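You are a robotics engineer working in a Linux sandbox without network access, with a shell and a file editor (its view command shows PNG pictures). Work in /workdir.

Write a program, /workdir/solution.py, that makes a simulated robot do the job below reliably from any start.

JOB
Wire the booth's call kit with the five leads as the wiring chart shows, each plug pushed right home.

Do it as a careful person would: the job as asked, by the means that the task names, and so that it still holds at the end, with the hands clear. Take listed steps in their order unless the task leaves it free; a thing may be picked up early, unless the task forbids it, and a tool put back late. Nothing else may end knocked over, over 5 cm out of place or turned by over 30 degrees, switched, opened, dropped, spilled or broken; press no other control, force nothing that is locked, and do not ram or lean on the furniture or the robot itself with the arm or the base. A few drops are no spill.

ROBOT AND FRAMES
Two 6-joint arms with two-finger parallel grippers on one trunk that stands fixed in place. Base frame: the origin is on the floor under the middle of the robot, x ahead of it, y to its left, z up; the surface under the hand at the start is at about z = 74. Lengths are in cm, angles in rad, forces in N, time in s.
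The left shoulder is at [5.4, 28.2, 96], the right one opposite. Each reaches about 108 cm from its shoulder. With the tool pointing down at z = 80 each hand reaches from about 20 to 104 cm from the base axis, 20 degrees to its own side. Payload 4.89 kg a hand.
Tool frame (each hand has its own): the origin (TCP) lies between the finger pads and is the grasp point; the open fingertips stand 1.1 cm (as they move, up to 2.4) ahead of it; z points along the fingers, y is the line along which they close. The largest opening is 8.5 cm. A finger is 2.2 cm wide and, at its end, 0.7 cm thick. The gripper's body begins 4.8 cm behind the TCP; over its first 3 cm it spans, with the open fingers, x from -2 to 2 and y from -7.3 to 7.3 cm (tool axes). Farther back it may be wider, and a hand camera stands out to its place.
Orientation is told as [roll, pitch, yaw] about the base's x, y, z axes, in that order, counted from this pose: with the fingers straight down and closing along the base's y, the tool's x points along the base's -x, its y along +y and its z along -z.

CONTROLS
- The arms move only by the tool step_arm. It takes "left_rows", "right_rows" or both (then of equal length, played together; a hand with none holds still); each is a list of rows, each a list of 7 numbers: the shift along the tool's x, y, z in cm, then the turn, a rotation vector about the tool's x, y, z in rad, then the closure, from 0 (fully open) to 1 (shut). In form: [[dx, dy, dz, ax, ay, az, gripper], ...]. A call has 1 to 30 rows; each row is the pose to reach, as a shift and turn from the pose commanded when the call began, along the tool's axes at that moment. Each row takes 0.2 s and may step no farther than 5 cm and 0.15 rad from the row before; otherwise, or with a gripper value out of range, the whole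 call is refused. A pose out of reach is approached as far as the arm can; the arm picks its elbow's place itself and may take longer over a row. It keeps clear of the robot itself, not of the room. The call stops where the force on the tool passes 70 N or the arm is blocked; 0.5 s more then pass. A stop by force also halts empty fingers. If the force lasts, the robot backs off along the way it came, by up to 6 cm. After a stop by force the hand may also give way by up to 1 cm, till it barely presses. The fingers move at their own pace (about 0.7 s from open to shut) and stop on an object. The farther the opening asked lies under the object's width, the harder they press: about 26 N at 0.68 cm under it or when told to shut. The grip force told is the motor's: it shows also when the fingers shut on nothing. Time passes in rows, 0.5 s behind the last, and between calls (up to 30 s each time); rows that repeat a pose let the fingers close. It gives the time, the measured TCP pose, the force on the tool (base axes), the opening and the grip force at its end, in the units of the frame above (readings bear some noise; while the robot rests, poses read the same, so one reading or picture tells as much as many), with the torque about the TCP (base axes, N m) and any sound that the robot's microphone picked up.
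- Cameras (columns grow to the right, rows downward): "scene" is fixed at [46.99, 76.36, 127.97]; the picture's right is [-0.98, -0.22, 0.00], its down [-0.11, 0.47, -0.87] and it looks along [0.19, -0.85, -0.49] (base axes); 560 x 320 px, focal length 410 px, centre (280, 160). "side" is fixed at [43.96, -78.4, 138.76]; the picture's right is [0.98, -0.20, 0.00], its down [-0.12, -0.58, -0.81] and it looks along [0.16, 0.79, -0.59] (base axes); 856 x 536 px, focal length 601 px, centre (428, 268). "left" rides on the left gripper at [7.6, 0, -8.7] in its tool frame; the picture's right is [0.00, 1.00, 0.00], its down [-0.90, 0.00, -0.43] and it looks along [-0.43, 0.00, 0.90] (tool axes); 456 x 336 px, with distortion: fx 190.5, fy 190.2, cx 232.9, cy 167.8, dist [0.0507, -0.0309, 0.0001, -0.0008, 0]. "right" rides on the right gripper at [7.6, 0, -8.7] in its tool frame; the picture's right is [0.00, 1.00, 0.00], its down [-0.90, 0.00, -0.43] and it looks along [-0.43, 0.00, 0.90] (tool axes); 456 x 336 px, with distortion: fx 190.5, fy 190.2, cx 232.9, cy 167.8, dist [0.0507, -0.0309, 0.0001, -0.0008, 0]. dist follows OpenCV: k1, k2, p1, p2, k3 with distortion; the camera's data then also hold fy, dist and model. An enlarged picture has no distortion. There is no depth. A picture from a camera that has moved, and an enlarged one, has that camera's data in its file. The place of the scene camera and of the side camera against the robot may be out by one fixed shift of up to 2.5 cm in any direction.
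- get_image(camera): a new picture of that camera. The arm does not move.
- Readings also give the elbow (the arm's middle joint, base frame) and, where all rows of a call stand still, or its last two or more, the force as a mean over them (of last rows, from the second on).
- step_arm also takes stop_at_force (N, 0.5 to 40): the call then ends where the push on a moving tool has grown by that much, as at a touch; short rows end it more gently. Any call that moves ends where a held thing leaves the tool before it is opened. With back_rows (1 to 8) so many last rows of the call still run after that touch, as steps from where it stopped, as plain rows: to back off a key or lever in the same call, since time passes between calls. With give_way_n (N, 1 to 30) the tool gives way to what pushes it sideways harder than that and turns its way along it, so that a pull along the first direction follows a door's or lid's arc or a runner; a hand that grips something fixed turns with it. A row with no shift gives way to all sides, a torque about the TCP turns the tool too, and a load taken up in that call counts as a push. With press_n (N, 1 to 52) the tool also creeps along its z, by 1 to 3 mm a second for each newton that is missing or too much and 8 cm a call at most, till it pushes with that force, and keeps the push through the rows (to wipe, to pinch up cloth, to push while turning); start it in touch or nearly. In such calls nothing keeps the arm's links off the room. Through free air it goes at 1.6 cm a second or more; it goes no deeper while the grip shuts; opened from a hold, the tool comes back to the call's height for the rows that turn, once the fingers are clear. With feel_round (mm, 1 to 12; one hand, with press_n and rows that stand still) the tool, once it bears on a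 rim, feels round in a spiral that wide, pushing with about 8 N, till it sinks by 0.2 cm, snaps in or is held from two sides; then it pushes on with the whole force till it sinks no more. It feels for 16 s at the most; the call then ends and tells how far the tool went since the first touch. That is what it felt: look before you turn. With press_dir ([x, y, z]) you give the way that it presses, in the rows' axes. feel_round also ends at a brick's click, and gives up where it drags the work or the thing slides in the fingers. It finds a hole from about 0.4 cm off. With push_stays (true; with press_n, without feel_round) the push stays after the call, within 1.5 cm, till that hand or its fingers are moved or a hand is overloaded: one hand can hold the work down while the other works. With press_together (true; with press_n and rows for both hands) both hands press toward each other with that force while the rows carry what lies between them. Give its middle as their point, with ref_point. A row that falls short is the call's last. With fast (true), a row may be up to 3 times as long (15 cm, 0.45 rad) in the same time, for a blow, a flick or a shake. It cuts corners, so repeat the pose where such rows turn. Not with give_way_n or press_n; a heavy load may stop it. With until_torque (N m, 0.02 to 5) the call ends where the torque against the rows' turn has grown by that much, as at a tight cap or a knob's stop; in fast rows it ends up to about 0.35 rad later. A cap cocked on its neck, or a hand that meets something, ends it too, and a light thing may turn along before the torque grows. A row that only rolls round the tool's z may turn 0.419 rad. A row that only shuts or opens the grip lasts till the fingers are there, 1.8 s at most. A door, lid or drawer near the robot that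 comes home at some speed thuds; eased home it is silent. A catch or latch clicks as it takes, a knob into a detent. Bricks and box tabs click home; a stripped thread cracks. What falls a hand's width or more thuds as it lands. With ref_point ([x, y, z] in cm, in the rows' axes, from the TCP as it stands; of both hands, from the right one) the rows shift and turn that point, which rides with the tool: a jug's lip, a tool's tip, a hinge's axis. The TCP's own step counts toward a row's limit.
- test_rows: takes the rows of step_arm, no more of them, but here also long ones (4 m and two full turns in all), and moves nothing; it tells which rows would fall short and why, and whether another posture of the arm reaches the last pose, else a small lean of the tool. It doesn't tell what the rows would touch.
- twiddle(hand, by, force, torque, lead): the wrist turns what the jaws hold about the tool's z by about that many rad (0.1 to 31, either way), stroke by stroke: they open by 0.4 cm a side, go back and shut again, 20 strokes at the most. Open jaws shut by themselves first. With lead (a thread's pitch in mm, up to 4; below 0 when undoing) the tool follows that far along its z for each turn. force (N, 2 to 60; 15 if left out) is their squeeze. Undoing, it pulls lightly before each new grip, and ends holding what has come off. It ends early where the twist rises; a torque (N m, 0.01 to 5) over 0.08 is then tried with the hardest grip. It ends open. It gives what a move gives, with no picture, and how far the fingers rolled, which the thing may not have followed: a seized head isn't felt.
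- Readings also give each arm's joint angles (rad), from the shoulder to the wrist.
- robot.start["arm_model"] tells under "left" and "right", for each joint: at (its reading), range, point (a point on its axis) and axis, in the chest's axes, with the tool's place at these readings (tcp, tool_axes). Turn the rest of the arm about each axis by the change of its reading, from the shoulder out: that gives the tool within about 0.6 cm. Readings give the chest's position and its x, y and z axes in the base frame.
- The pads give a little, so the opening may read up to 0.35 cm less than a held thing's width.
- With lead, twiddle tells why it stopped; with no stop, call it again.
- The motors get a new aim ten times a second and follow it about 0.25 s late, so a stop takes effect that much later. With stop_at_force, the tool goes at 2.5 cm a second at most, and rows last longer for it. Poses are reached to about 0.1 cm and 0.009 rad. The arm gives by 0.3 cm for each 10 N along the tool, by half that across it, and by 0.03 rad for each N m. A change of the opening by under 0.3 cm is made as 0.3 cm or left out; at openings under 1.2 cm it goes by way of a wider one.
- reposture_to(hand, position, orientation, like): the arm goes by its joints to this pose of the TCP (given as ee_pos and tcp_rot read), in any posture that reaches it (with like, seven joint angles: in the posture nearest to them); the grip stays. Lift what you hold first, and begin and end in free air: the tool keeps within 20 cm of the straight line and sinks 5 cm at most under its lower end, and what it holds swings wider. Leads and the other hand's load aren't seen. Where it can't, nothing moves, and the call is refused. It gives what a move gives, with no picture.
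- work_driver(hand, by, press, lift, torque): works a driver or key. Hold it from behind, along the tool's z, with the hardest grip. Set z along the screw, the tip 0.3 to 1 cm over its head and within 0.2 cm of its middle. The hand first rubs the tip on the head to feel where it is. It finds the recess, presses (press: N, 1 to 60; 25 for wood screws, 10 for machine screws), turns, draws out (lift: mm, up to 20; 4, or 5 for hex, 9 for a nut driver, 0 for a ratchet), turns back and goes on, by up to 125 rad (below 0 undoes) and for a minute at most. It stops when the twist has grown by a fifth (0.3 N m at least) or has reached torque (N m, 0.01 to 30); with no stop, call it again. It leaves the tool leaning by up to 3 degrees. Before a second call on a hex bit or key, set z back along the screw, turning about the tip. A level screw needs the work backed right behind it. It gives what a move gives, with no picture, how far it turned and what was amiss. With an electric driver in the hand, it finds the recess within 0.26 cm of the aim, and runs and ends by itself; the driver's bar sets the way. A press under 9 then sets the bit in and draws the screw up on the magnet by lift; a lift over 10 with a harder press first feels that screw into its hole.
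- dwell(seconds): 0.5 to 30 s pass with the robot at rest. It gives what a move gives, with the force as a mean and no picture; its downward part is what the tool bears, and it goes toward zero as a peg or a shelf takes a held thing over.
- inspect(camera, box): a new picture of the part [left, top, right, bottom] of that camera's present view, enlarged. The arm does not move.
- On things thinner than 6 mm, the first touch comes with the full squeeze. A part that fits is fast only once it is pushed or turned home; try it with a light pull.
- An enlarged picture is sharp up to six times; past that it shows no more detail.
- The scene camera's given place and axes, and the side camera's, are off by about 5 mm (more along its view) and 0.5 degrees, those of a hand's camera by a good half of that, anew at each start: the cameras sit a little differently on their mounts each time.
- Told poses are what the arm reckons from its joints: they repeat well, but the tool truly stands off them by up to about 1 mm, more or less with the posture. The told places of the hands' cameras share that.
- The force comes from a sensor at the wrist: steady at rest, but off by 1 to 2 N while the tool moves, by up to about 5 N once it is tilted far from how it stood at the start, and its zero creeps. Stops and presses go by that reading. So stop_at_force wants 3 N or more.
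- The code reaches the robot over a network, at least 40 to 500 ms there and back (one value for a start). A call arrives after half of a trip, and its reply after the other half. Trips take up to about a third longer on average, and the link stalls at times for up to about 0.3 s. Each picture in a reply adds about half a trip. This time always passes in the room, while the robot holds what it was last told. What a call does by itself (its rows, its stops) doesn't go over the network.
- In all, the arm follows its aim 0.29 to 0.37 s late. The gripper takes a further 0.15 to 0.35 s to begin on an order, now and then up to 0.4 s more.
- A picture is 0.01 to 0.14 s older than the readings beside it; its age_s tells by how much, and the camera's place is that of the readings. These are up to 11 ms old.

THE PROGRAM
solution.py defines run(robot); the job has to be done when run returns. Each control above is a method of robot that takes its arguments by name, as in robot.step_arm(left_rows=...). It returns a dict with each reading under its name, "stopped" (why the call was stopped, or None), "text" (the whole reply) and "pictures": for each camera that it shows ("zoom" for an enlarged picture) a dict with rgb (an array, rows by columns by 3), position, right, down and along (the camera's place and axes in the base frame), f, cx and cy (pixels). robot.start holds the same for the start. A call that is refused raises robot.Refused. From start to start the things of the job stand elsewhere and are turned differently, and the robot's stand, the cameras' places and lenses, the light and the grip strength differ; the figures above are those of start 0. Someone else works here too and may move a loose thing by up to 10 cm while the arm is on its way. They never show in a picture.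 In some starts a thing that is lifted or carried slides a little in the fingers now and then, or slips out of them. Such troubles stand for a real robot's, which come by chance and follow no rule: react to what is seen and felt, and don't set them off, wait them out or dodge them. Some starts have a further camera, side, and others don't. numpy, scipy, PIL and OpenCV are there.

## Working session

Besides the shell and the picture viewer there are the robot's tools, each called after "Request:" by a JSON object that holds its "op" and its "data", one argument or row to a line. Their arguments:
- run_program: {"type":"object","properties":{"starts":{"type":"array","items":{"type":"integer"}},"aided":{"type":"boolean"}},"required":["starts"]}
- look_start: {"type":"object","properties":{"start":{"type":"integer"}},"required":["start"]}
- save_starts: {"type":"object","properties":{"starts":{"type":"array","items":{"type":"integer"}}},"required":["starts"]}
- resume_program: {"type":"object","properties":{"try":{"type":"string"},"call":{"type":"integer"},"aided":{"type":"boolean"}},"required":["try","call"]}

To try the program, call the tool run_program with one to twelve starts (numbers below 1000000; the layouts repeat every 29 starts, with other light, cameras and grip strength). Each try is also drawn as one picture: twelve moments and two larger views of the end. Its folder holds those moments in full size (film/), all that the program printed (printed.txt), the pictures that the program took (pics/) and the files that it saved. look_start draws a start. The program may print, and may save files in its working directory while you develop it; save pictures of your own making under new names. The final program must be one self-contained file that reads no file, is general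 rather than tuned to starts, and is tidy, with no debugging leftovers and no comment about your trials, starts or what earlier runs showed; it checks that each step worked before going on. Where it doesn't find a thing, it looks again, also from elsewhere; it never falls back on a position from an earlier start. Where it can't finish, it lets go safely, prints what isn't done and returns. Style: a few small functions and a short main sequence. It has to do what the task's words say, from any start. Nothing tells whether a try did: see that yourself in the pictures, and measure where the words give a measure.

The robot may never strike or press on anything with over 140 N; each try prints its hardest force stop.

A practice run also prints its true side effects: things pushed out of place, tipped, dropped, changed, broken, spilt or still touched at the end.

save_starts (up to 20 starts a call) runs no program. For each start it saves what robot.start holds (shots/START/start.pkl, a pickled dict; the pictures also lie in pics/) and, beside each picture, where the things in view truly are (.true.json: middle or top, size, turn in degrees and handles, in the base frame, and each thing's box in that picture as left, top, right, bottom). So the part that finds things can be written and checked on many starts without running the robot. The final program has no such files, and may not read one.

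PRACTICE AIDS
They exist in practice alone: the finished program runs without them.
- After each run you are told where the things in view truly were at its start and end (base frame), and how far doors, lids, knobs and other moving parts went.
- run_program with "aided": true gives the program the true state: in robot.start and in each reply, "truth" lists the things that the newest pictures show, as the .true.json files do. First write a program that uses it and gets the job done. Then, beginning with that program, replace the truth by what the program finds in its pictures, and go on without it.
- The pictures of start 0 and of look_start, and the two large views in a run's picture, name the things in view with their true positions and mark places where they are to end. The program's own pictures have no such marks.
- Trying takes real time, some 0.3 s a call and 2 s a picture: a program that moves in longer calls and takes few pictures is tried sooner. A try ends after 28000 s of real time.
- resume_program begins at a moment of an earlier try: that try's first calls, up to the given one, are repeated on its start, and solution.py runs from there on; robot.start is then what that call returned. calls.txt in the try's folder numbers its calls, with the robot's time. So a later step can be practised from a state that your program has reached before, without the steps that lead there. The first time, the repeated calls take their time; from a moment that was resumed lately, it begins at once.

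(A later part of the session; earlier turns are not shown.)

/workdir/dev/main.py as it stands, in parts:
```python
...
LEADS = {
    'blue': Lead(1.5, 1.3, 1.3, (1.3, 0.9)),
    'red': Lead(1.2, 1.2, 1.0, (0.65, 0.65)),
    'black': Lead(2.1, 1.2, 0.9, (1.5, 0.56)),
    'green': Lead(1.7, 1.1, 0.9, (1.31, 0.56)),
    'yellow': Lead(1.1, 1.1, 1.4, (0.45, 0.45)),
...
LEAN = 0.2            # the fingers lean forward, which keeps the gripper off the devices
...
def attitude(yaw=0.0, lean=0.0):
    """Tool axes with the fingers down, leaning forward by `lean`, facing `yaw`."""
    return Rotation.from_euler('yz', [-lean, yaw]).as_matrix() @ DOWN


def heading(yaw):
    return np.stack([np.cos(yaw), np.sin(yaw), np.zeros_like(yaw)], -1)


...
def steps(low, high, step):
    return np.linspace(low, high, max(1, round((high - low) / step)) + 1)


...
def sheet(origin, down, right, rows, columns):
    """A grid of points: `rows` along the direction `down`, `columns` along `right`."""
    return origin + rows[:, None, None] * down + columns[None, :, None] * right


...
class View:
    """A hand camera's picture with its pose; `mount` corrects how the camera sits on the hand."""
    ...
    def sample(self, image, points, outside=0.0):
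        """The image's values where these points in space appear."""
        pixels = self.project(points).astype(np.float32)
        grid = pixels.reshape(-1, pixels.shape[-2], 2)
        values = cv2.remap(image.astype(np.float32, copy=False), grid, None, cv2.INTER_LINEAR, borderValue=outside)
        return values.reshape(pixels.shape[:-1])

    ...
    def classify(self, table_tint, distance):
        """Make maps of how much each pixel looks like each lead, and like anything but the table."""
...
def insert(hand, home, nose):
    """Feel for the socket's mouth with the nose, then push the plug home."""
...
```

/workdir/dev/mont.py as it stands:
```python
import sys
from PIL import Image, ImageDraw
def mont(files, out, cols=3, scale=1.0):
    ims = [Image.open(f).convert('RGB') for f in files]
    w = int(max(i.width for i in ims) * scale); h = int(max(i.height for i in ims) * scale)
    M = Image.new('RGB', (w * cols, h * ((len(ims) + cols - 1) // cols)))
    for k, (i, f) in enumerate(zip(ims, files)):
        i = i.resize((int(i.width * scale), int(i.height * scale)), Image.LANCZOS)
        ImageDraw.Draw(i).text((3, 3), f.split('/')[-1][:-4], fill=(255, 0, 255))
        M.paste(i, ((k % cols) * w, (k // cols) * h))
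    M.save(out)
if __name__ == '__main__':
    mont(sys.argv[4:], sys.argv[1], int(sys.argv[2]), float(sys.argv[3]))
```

View /workdir/v/m.png

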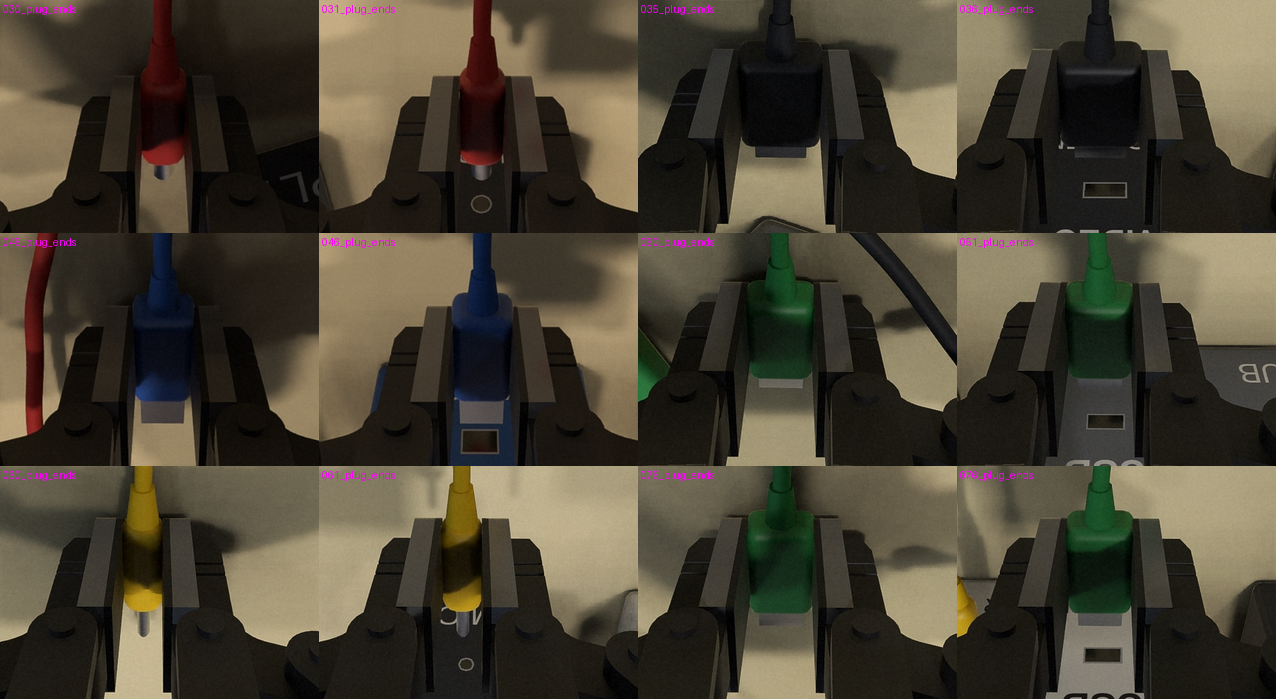

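```bash
cd /workdir && awk -F'[][ ]' '$2>=192 && $2<=206 || $2>=262 && $2<=345 || $2>=380 && $2<=400' runs/010_start0/trace.txt | cut -c1-230; ls runs/010_start0/ | sed -n 52,92p | tr '\n' ' '
```

```text
[194 284s] overview -> [[red(57.05,16.08,-24;0.96) 0.317] [red(60.85,24.85,-23;0.93) 0.178] [blue(65.22,9.88,-35;0.96) 0.000] [black(66.03,-5.14,16;0.82) 0.028] [black(63.99,4.00,12;0.76) 0.000]]
[196 287s] close_look right black(66.03,-5.14,16;0.82) -> [black(65.83,-5.26,13;0.89) #53]
[196 287s] hindrance #53 G(65.5,-5.3,13,l0.2,w2.1) black right  -> 0.165
[196 287s] > move_clear right black(65.83,-5.26,13;0.89) #53 
[198 289s] free_spot #54 black(65.83,-5.26,13;0.89) right [62.91 -5.95 74.52] -> [65.47 -8.95 74.52]
[202 296s]       take r [65.51, -5.3, 76.73] [0.002, 0.0, 0.229] F [0.2, 0.5, 2.0] w 2.92 0.1 STOP
[203 298s] take right G(65.5,-5.3,13,l0.0,w2.1) -> True
[262 393s] overview -> [[red(57.06,16.07,-24;0.84) 0.264] [black(65.87,-8.97,2;0.79) 0.000] [black(63.95,3.99,12;0.76) 0.000]]
[264 397s] close_look right black(65.87,-8.97,2;0.79) -> [black(65.46,-9.00,-1;0.88) #67]
[264 397s] hindrance #67 G(65.2,-9.0,-1,l0.2,w2.1) black right  -> 0.000
[264 397s] > connect right black(65.46,-9.00,-1;0.88) SCREEN: VIDEO
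[269 406s] take right G(65.2,-9.0,-1,l0.2,w2.1) -> True
[270 406s]    truth 68 black plug [-0.06 -0.01  0.08] -1.0 90 [74.0, 75.2]
[270 406s] plug_ends right black [-0.35  0.    2.18] -> [-1.16  2.02]
[271 409s]       connect r [64.64, -8.99, 80.9] [0.0, -0.197, -0.021] F [0.4, -0.2, -0.2] w 0.0 20.4 STOP stopped in row 9 (right hand): the held thing left the tool; the commanded pose is now the measured one
[273 412s]    truth 69 black plug [-3.23  3.43 -5.83] 1.0 90 [74.0, 75.2]
[273 412s] plug_ends right black [-0.35  0.    2.18] -> None
[273 412s] connect -> False
[280 420s] overview -> [[red(57.07,16.11,-24;0.83) 0.266] [black(66.31,-8.85,3;0.78) 0.000] [black(63.98,4.01,12;0.76) 0.000]]
[282 424s] close_look right black(66.31,-8.85,3;0.78) -> [black(65.88,-8.87,0;0.89) #72]
[282 424s] hindrance #72 G(65.6,-8.9,0,l0.2,w2.1) black right  -> 0.000
[282 424s] > connect right black(65.88,-8.87,0;0.89) SCREEN: VIDEO
[287 433s] take right G(65.6,-8.9,0,l0.2,w2.1) -> True
[288 433s]    truth 73 black plug [-0.08 -0.06  0.08] 0.0 90 [74.0, 75.2]
[288 433s] plug_ends right black [-0.36  0.    2.16] -> [-1.14  2.  ]
[291 439s]    truth 74 black plug [-0.05 -0.    0.09] 0.0 90 [79.9, 81.1]
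[291 439s] plug_ends right black [-0.36  0.    2.16] -> [-1.08  3.36]
[292 442s]       insert r [72.7, -12.31, 79.95] [0.005, -0.197, 0.002] F [-0.1, -0.2, -0.1] w 2.12 25.6 
[293 444s]       insert r [73.33, -12.38, 79.98] [0.004, -0.199, 0.002] F [0.0, 0.0, 0.8] w 2.12 25.8 STOP
[294 446s]       insert r [72.83, -12.33, 79.96] [0.005, -0.199, 0.002] F [0.8, 0.2, 0.2] w 2.12 25.6 
[295 446s]       insert r [72.71, -12.23, 80.13] [-0.003, -0.199, 0.003] F [0.5, -0.2, 0.1] w 2.12 25.8 
[296 449s]       insert r [73.4, -12.39, 80.07] [-0.005, -0.197, 0.003] F [-0.4, -0.1, -1.6] w 2.07 25.3 STOP
[297 450s]       insert r [72.87, -12.34, 80.16] [-0.003, -0.2, 0.003] F [0.8, 0.5, 0.0] w 2.07 25.9 
[298 451s]       insert r [72.72, -12.31, 79.77] [0.007, -0.206, -0.005] F [0.6, -0.4, -0.1] w 2.07 25.8 
[299 454s]       insert r [73.31, -12.28, 79.82] [0.003, -0.204, -0.005] F [-0.4, 0.0, 0.4] w 2.07 26.0 STOP
[300 455s]       insert r [72.87, -12.27, 79.9] [0.003, -0.203, -0.004] F [0.8, -0.2, 0.5] w 2.07 26.0 
[301 456s]       insert r [72.73, -12.18, 80.02] [0.003, -0.203, -0.004] F [0.7, -0.2, 0.6] w 2.07 25.7 
[302 459s]       insert r [73.32, -12.17, 80.01] [0.004, -0.195, -0.001] F [-0.3, 0.1, 0.0] w 2.07 25.8 STOP
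[303 460s]       insert r [72.82, -12.14, 79.99] [-0.005, -0.199, 0.0] F [0.9, 0.2, -0.2] w 2.07 26.1 
[304 461s]       insert r [72.74, -12.53, 79.98] [-0.005, -0.199, 0.0] F [1.0, 0.6, 0.2] w 2.07 26.1 
[305 463s]       insert r [73.55, -12.51, 80.07] [-0.006, -0.196, 0.002] F [-2.0, 0.2, 0.8] w 2.07 25.3 STOP
[306 465s]       insert r [73.02, -12.51, 80.02] [-0.003, -0.204, 0.002] F [0.6, -0.2, 0.1] w 2.07 26.0 
[307 466s]       insert r [72.68, -12.38, 80.33] [-0.003, -0.204, 0.002] F [0.6, -0.2, 0.1] w 2.07 25.5 
[308 468s]       insert r [73.33, -12.32, 80.3] [-0.003, -0.199, 0.0] F [-0.7, 0.3, -0.4] w 2.07 25.3 STOP
[309 469s]       insert r [72.82, -12.37, 80.34] [-0.002, -0.208, 0.0] F [0.6, 0.1, 0.2] w 2.07 25.5 
[310 470s]       insert r [72.68, -12.42, 79.56] [-0.002, -0.208, 0.0] F [1.1, 0.4, 0.2] w 2.07 25.9 
[311 473s]       insert r [73.32, -12.39, 79.55] [0.005, -0.201, -0.004] F [-0.7, 0.2, 0.7] w 2.07 25.6 STOP
[312 474s]       insert r [72.87, -12.36, 79.59] [0.005, -0.201, -0.004] F [0.9, 0.8, 0.4] w 2.07 25.8 
[312 474s] insert right [ 74.19 -12.35  79.97] 0.900 -> False
[312 474s] > lay_down right 76.570
[314 480s] lay_down -> None
[314 480s] connect -> False
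[321 488s] overview -> [[red(57.07,16.11,-24;0.83) 0.266] [black(66.73,-12.31,2;0.76) 0.000] [black(64.18,4.27,32;0.75) 0.000]]
[323 491s] close_look right black(66.73,-12.31,2;0.76) -> [black(66.33,-12.32,-0;0.89) #77]
[323 491s] hindrance #77 G(66.0,-12.3,-0,l0.2,w2.1) black right  -> 0.000
[323 491s] > connect right black(66.33,-12.32,-0;0.89) SCREEN: VIDEO
[328 499s] take right G(66.0,-12.3,-0,l0.2,w2.1) -> True
[329 499s]    truth 78 black plug [-0.14 -0.03  0.08] 0.0 90 [74.0, 75.2]
[329 499s] plug_ends right black [-0.32  0.    2.19] -> [-1.16  1.98]
[332 505s]    truth 79 black plug [-0.1  -0.07  0.1 ] 0.0 91 [79.9, 81.1]
[332 505s] plug_ends right black [-0.32  0.    2.19] -> [-1.14  3.34]
[333 508s]       insert r [72.76, -12.38, 80.03] [0.0, -0.206, 0.007] F [0.2, 0.4, 0.6] w 2.07 25.6 
[334 510s]       insert r [73.46, -12.4, 79.96] [-0.003, -0.199, 0.005] F [-1.3, -1.1, -0.4] w 2.07 25.4 STOP
[335 511s]       insert r [72.94, -12.27, 79.98] [-0.002, -0.199, 0.007] F [0.5, 0.2, 0.5] w 2.07 26.0 
[336 512s]       insert r [72.71, -12.25, 80.23] [0.007, -0.197, -0.005] F [0.2, 0.1, -0.1] w 2.07 25.4 
[337 515s]       insert r [73.42, -12.33, 80.22] [0.007, -0.197, -0.004] F [-0.9, 0.9, -0.2] w 2.07 25.6 STOP
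[338 516s]       insert r [72.94, -12.31, 80.17] [0.007, -0.197, -0.004] F [0.7, -0.2, 0.3] w 2.07 26.1 
[339 517s]       insert r [72.74, -12.37, 79.81] [-0.002, -0.201, -0.001] F [0.6, 0.3, 0.6] w 2.07 26.3 
[340 520s]       insert r [73.46, -12.34, 79.78] [-0.004, -0.201, -0.003] F [0.0, -0.5, -0.2] w 2.07 25.3 STOP
[341 521s]       insert r [73.03, -12.32, 79.79] [-0.002, -0.202, -0.003] F [0.5, -0.1, 0.1] w 2.07 26.1 
[342 522s]       insert r [72.77, -12.16, 79.97] [-0.001, -0.203, 0.005] F [0.6, -0.5, 0.1] w 2.07 25.2 
[343 524s]       insert r [73.41, -12.13, 80.01] [-0.002, -0.195, 0.007] F [-0.7, 0.2, -0.2] w 2.07 25.7 STOP
[344 526s]       insert r [72.92, -12.14, 80.09] [0.0, -0.206, 0.007] F [0.5, 0.2, -0.1] w 2.07 25.8 
[345 527s]       insert r [72.74, -12.53, 80.02] [0.0, -0.204, -0.002] F [0.5, 0.1, 0.3] w 2.07 25.8 
[382 580s] overview -> [[red(57.04,16.11,-24;0.84) 0.262]]
[384 582s] close_look left red(57.04,16.11,-24;0.84) -> [red(57.09,16.11,-24;0.85) #87]
[384 582s] hindrance #87 G(56.8,16.2,-24,l0.2,w1.2) red left  -> 0.234
[384 582s] > move_clear left red(57.09,16.11,-24;0.85) #87 
[386 583s] free_spot #88 red(57.09,16.11,-24;0.85) left [54.34 17.31 74.63] -> [53.34 12.31 74.63]
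[390 591s]       take l [53.14, 18.08, 76.45] [0.0, 0.002, -0.574] F [-0.8, -1.0, 0.3] w 1.21 0.0 STOP
[391 592s] take left G(53.1,18.1,-33,l0.0,w0.4) -> True
[398 612s] move_clear -> None
051_overview.png 052_overview.png 053_close_look.png 054_move_clear.png 055_overview.png 056_overview.png 057_close_look.png 058_plug_ends.png 059_plug_ends.png 060_overview.png 061_overview.png 062_close_look.png 063_plug_ends.png 064_plug_ends.png 065_overview.png 066_overview.png 067_close_look.png 068_plug_ends.png 069_plug_ends.png 070_overview.png 071_overview.png 072_close_look.png 073_plug_ends.png 074_plug_ends.png 075_overview.png 076_overview.png 077_close_look.png 078_plug_ends.png 079_plug_ends.png 080_overview.png 081_overview.png 082_close_look.png 083_plug_ends.png 084_plug_ends.png 085_overview.png 086_overview.png 087_close_look.png 088_move_clear.png 089_overview.png 090_overview.png 091_close_look.png 
```

```bash
cd /workdir && grep -h survey runs/010_start0/trace.txt; grep -h -B1 "push_home [lr][a-z]" runs/010_start0/trace.txt | cut -c1-130; awk -F'[][ ]' '$2>=345 && $2<=353' runs/010_start0/trace.txt | cut -c1-150;  python dev/mont.py v/m.png 4 0.7 runs/010_start0/0{74,79}_plug_ends.png runs/010_start0/053_close_look.png runs/010_start0/087_close_look.png runs/010_start0/0{16,17,18,19,20,21,22,23}_*.png
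```

```text
[27 26s] survey left [-0.05  0.05 -0.18] [-0.17 -0.08  0.06] face 76.34 table 74.03 [23.98 24.   23.99 23.98 23.98 24.  ]
[56 58s] survey right [0.28 0.26 0.14] [-0.13  0.08  0.05] face 76.47 table 73.92 [24.17 24.17 24.15 24.15 24.14 24.15 24.14]
[92 120s]       push_home r [74.17, -1.38, 80.03] [0.004, -0.204, 0.002] F [2.3, 1.1, 0.1] w 1.68 25.4 
[92 120s] push_home right [74.21 -1.25 80.06] -> True
--
[117 162s]       push_home l [74.19, 24.0, 80.04] [0.002, -0.2, 0.0] F [-0.5, -1.0, -0.7] w 1.48 25.3 
[117 162s] push_home left [74.07 24.   80.02] -> True
--
[141 200s]       push_home r [74.11, -22.89, 80.04] [-0.005, -0.202, -0.003] F [3.6, -2.2, -0.6] w 1.72 25.9 
[141 200s] push_home right [ 74.19 -22.86  80.04] -> True
--
[164 238s]       push_home r [74.08, -27.93, 80.04] [-0.003, -0.199, -0.004] F [-0.7, -2.8, -0.2] w 1.09 25.5 
[164 238s] push_home right [ 74.19 -27.85  80.07] -> True
--
[187 275s]       push_home r [74.01, -37.97, 80.05] [-0.004, -0.202, -0.002] F [4.4, -2.6, -0.6] w 1.12 26.0 
[187 275s] push_home right [ 74.21 -37.86  80.07] -> True
--
[231 346s]       push_home l [74.17, 7.77, 80.03] [-0.002, -0.199, 0.003] F [-0.5, -0.8, -0.8] w 1.48 25.4 
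[231 346s] push_home left [74.06  7.78 80.02] -> True
--
[255 385s]       push_home l [74.17, 36.0, 80.07] [0.0, -0.199, 0.002] F [-1.3, -0.5, -0.6] w 1.21 25.4 
[255 385s] push_home left [74.05 35.98 80.09] -> True
--
[350 534s]       push_home r [74.28, -12.51, 79.97] [0.002, -0.201, 0.0] F [-0.3, 0.8, -2.6] w 2.07 25.8 
[350 534s] push_home right [ 74.22 -12.35  80.  ] -> True
--
[375 572s]       push_home l [74.28, 3.17, 80.11] [0.002, -0.202, -0.003] F [-1.6, -1.0, -2.1] w 2.07 25.7 
[375 572s] push_home left [74.1   3.18 80.08] -> True
--
[420 651s]       push_home l [74.16, 12.4, 80.07] [-0.002, -0.203, 0.002] F [3.1, -0.7, -3.4] w 1.21 26.1 
[420 651s] push_home left [74.05 12.39 80.12] -> True
[345 527s]       insert r [72.74, -12.53, 80.02] [0.0, -0.204, -0.002] F [0.5, 0.1, 0.3] w 2.07 25.8 
[346 530s]       insert r [73.64, -12.49, 79.96] [0.002, -0.202, 0.0] F [-1.7, 0.4, -0.3] w 2.07 25.6 STOP
[347 531s]       push_home r [73.85, -12.47, 79.98] [0.0, -0.194, 0.0] F [-11.6, -0.3, 0.0] w 2.07 25.9 
[348 532s]       push_home r [73.91, -12.51, 79.99] [0.002, -0.19, 0.001] F [-14.3, 1.3, 0.9] w 2.07 25.7 
[349 533s]       push_home r [74.29, -12.51, 79.98] [0.002, -0.195, 0.0] F [-7.2, 1.5, -1.0] w 2.07 25.7  heard: snap
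[350 534s]       push_home r [74.28, -12.51, 79.97] [0.002, -0.201, 0.0] F [-0.3, 0.8, -2.6] w 2.07 25.8 
[350 534s] push_home right [ 74.22 -12.35  80.  ] -> True
[350 534s] insert right [ 74.22 -12.35  80.  ] 0.900 -> True
[350 534s] connect -> True
```

View /workdir/v/m.png

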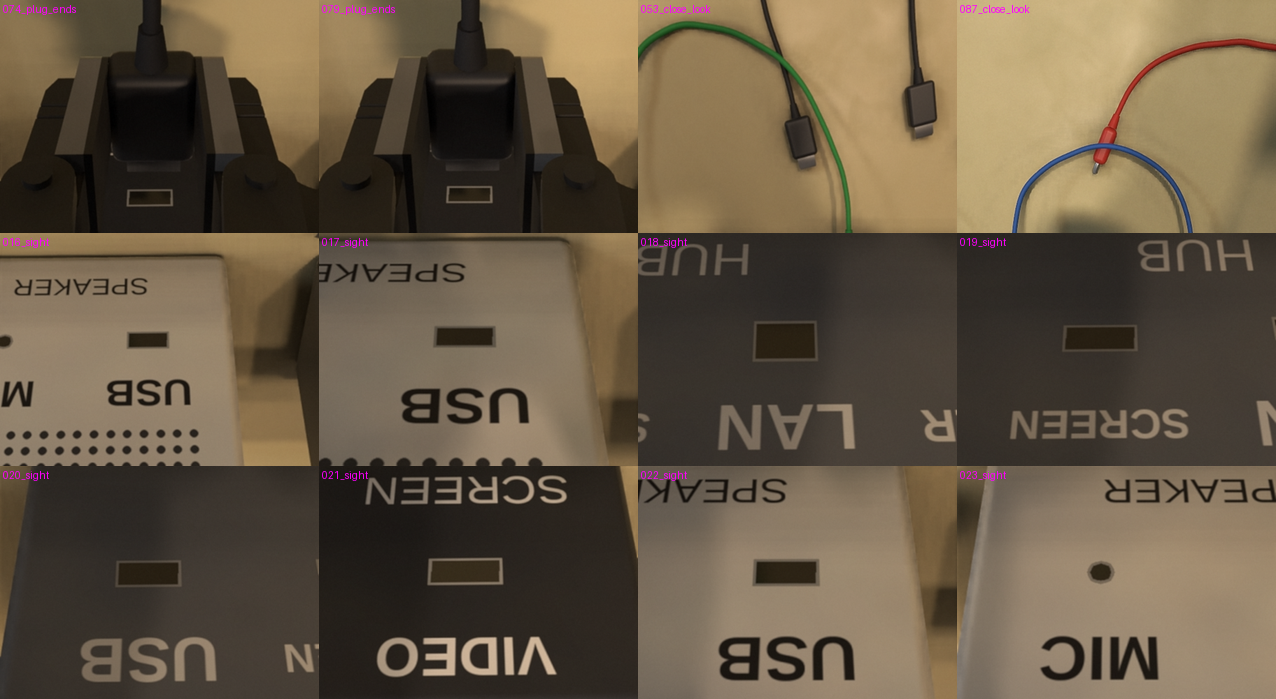

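```bash
cd /workdir && cat > dev/lib.py <<'E'
import sys, glob, time, pickle; sys.path.insert(0, 'dev')
from main import *
from types import SimpleNamespace as NS
np.set_printoptions(precision=2, suppress=True, linewidth=200)
def entries(d, who=None):
    for e in pickle.load(open(d + '/log.pkl', 'rb')):
        if who is None or e['who'] in who: yield e
def view_of(d, e):
    p = dict(e['pic']); p['rgb'] = cv2.imread(f"{d}/{e['n']:03d}_{e['who']}.png")[..., ::-1].copy()
    v = View(p, e['mount'])
    if e['tint']: v.classify(e['tint'], np.linalg.norm(e['target'] - p['position']))
    return v
def true_plug(e, near, colour=''):
    t = min((t for t in e['truth'] if 'plug' in t['name'] and t['name'].startswith(colour)), key=lambda t: np.linalg.norm(t['centre'] - near))
    c = t['name'].split()[0]; yaw = np.radians(t['yaw'] + 90)
    return c, np.array(t['centre']) + heading(yaw) * (0.5 - LEADS[c].nose / 2), yaw, t['tilt']
E
cat > dev/t6.py <<'E'
from lib import *
for d in sys.argv[1:]:
    out = {}
    for e in entries(d, ['plug_ends']):
        v = view_of(d, e); centre = e['target']; axes = e['axes']
        c, tc, yaw, tilt = true_plug(e, centre)
        ahead, left = axes @ attitude(0, LEAN).T @ X, axes[:, 1]
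        across = steps(-2.5, 2.5, 0.02)
        g = np.diff(v.sample(v.light.mean(2), sheet(centre, ahead, left, steps(-2, 1, 0.05), across)), axis=1)
        g = np.clip(g, -0.05, 0.05)
        m = -sum(np.convolve(r, r, 'same') for r in g)
        k = np.arange(len(m)); off = (k - len(m) // 2 + 0.0) * 0.01
        m[abs(off) > 0.5] = -9
        out.setdefault(e['side'], []).append(f'{c[:3]} {off[m.argmax()]:.2f}')
    print(d, out)
E
python dev/t6.py runs/010_start0 runs/010_start31
```

```text
runs/010_start0 {'right': ['gre 0.11', 'gre 0.13', 'gre 0.11', 'gre 0.10', 'yel 0.13', 'yel 0.11', 'yel 0.11', 'yel 0.11', 'bla 0.13', 'bla 0.11', 'bla 0.11', 'bla 0.12', 'bla 0.10', 'bla 0.12'], 'left': ['blu -0.04', 'blu 0.02', 'blu -0.03', 'blu 0.02', 'red -0.02', 'red -0.01', 'bla 0.08', 'bla 0.01', 'red -0.07', 'red 0.00']}
runs/010_start31 {'left': ['red 0.05', 'red -0.01', 'red 0.04', 'red 0.01', 'blu 0.03', 'blu 0.01', 'blu 0.08', 'blu -0.02'], 'right': ['bla -0.03', 'bla -0.04', 'gre -0.04', 'gre -0.04', 'bla 0.02', 'bla -0.03', 'yel 0.01', 'yel -0.01', 'yel -0.01', 'yel 0.00', 'gre -0.06', 'gre 0.00', 'gre -0.02', 'gre -0.01']}
```

```bash
cd /workdir && cat > dev/t7.py <<'E'
from lib import *
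d='runs/010_start31'
for e in entries(d):
    if 51 <= e['n'] <= 60 or e['n']>76:
        print(e['n'], e['who'], [(t['centre'], t['yaw'], t['tilt']) for t in e['truth'] if t['name']=='green plug'])
for d in ('runs/010_start31','runs/010_start0'):
  for e in entries(d, ['plug_ends']):
    pass
E
python dev/t7.py
```

```text
51 plug_ends [([63.8, -6.4, 80.6], -91.0, 85), ([60.4, -26.4, 74.5], -105.0, 90)]
52 overview [([69.8, -6.4, 78.1], -90.0, 87), ([60.5, -26.4, 74.5], -112.0, 90)]
53 overview [([69.8, -6.4, 78.1], -90.0, 87), ([60.5, -26.4, 74.5], -112.0, 90)]
54 close_look [([69.8, -6.4, 78.1], -90.0, 87), ([60.5, -26.4, 74.5], -112.0, 90)]
55 plug_ends [([69.8, -6.4, 78.1], -90.0, 87), ([60.5, -26.4, 74.5], -112.0, 90)]
56 plug_ends [([69.8, -6.4, 78.1], -90.0, 87), ([60.6, -26.3, 74.5], -128.0, 90)]
57 overview [([69.8, -6.4, 78.1], -90.0, 88), ([60.6, -26.3, 74.5], -129.0, 90)]
58 overview [([69.8, -6.4, 78.1], -90.0, 88), ([60.6, -26.3, 74.5], -129.0, 90)]
59 close_look [([69.8, -6.4, 78.1], -90.0, 88), ([60.6, -26.3, 74.5], -129.0, 90)]
60 plug_ends [([69.8, -6.4, 78.1], -90.0, 88), ([60.6, -26.3, 74.5], -129.0, 90)]
77 overview [([69.8, -6.4, 78.1], -89.0, 88), ([69.9, -28.0, 78.0], -90.0, 90)]
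78 overview [([69.8, -6.4, 78.1], -89.0, 88), ([69.9, -28.0, 78.0], -90.0, 90)]
79 close_look [([69.8, -6.4, 78.1], -89.0, 88), ([69.9, -28.0, 78.0], -90.0, 90)]
80 move_clear [([69.8, -6.4, 78.1], -89.0, 88), ([69.9, -28.0, 78.0], -90.0, 90)]
81 overview [([69.8, -6.5, 78.0], -85.0, 89), ([56.2, -31.1, 87.8], -87.0, 17)]
82 overview [([69.7, -6.6, 78.1], -83.0, 87), ([60.9, -25.7, 74.7], -41.0, 90)]
83 close_look [([69.7, -6.6, 78.1], -83.0, 87), ([60.9, -25.7, 74.7], -41.0, 90)]
84 plug_ends [([69.7, -6.6, 78.1], -83.0, 87), ([61.0, -25.7, 74.6], -41.0, 90)]
85 plug_ends [([69.7, -6.6, 78.1], -84.0, 87), ([64.0, -6.4, 80.4], -90.0, 89)]
```

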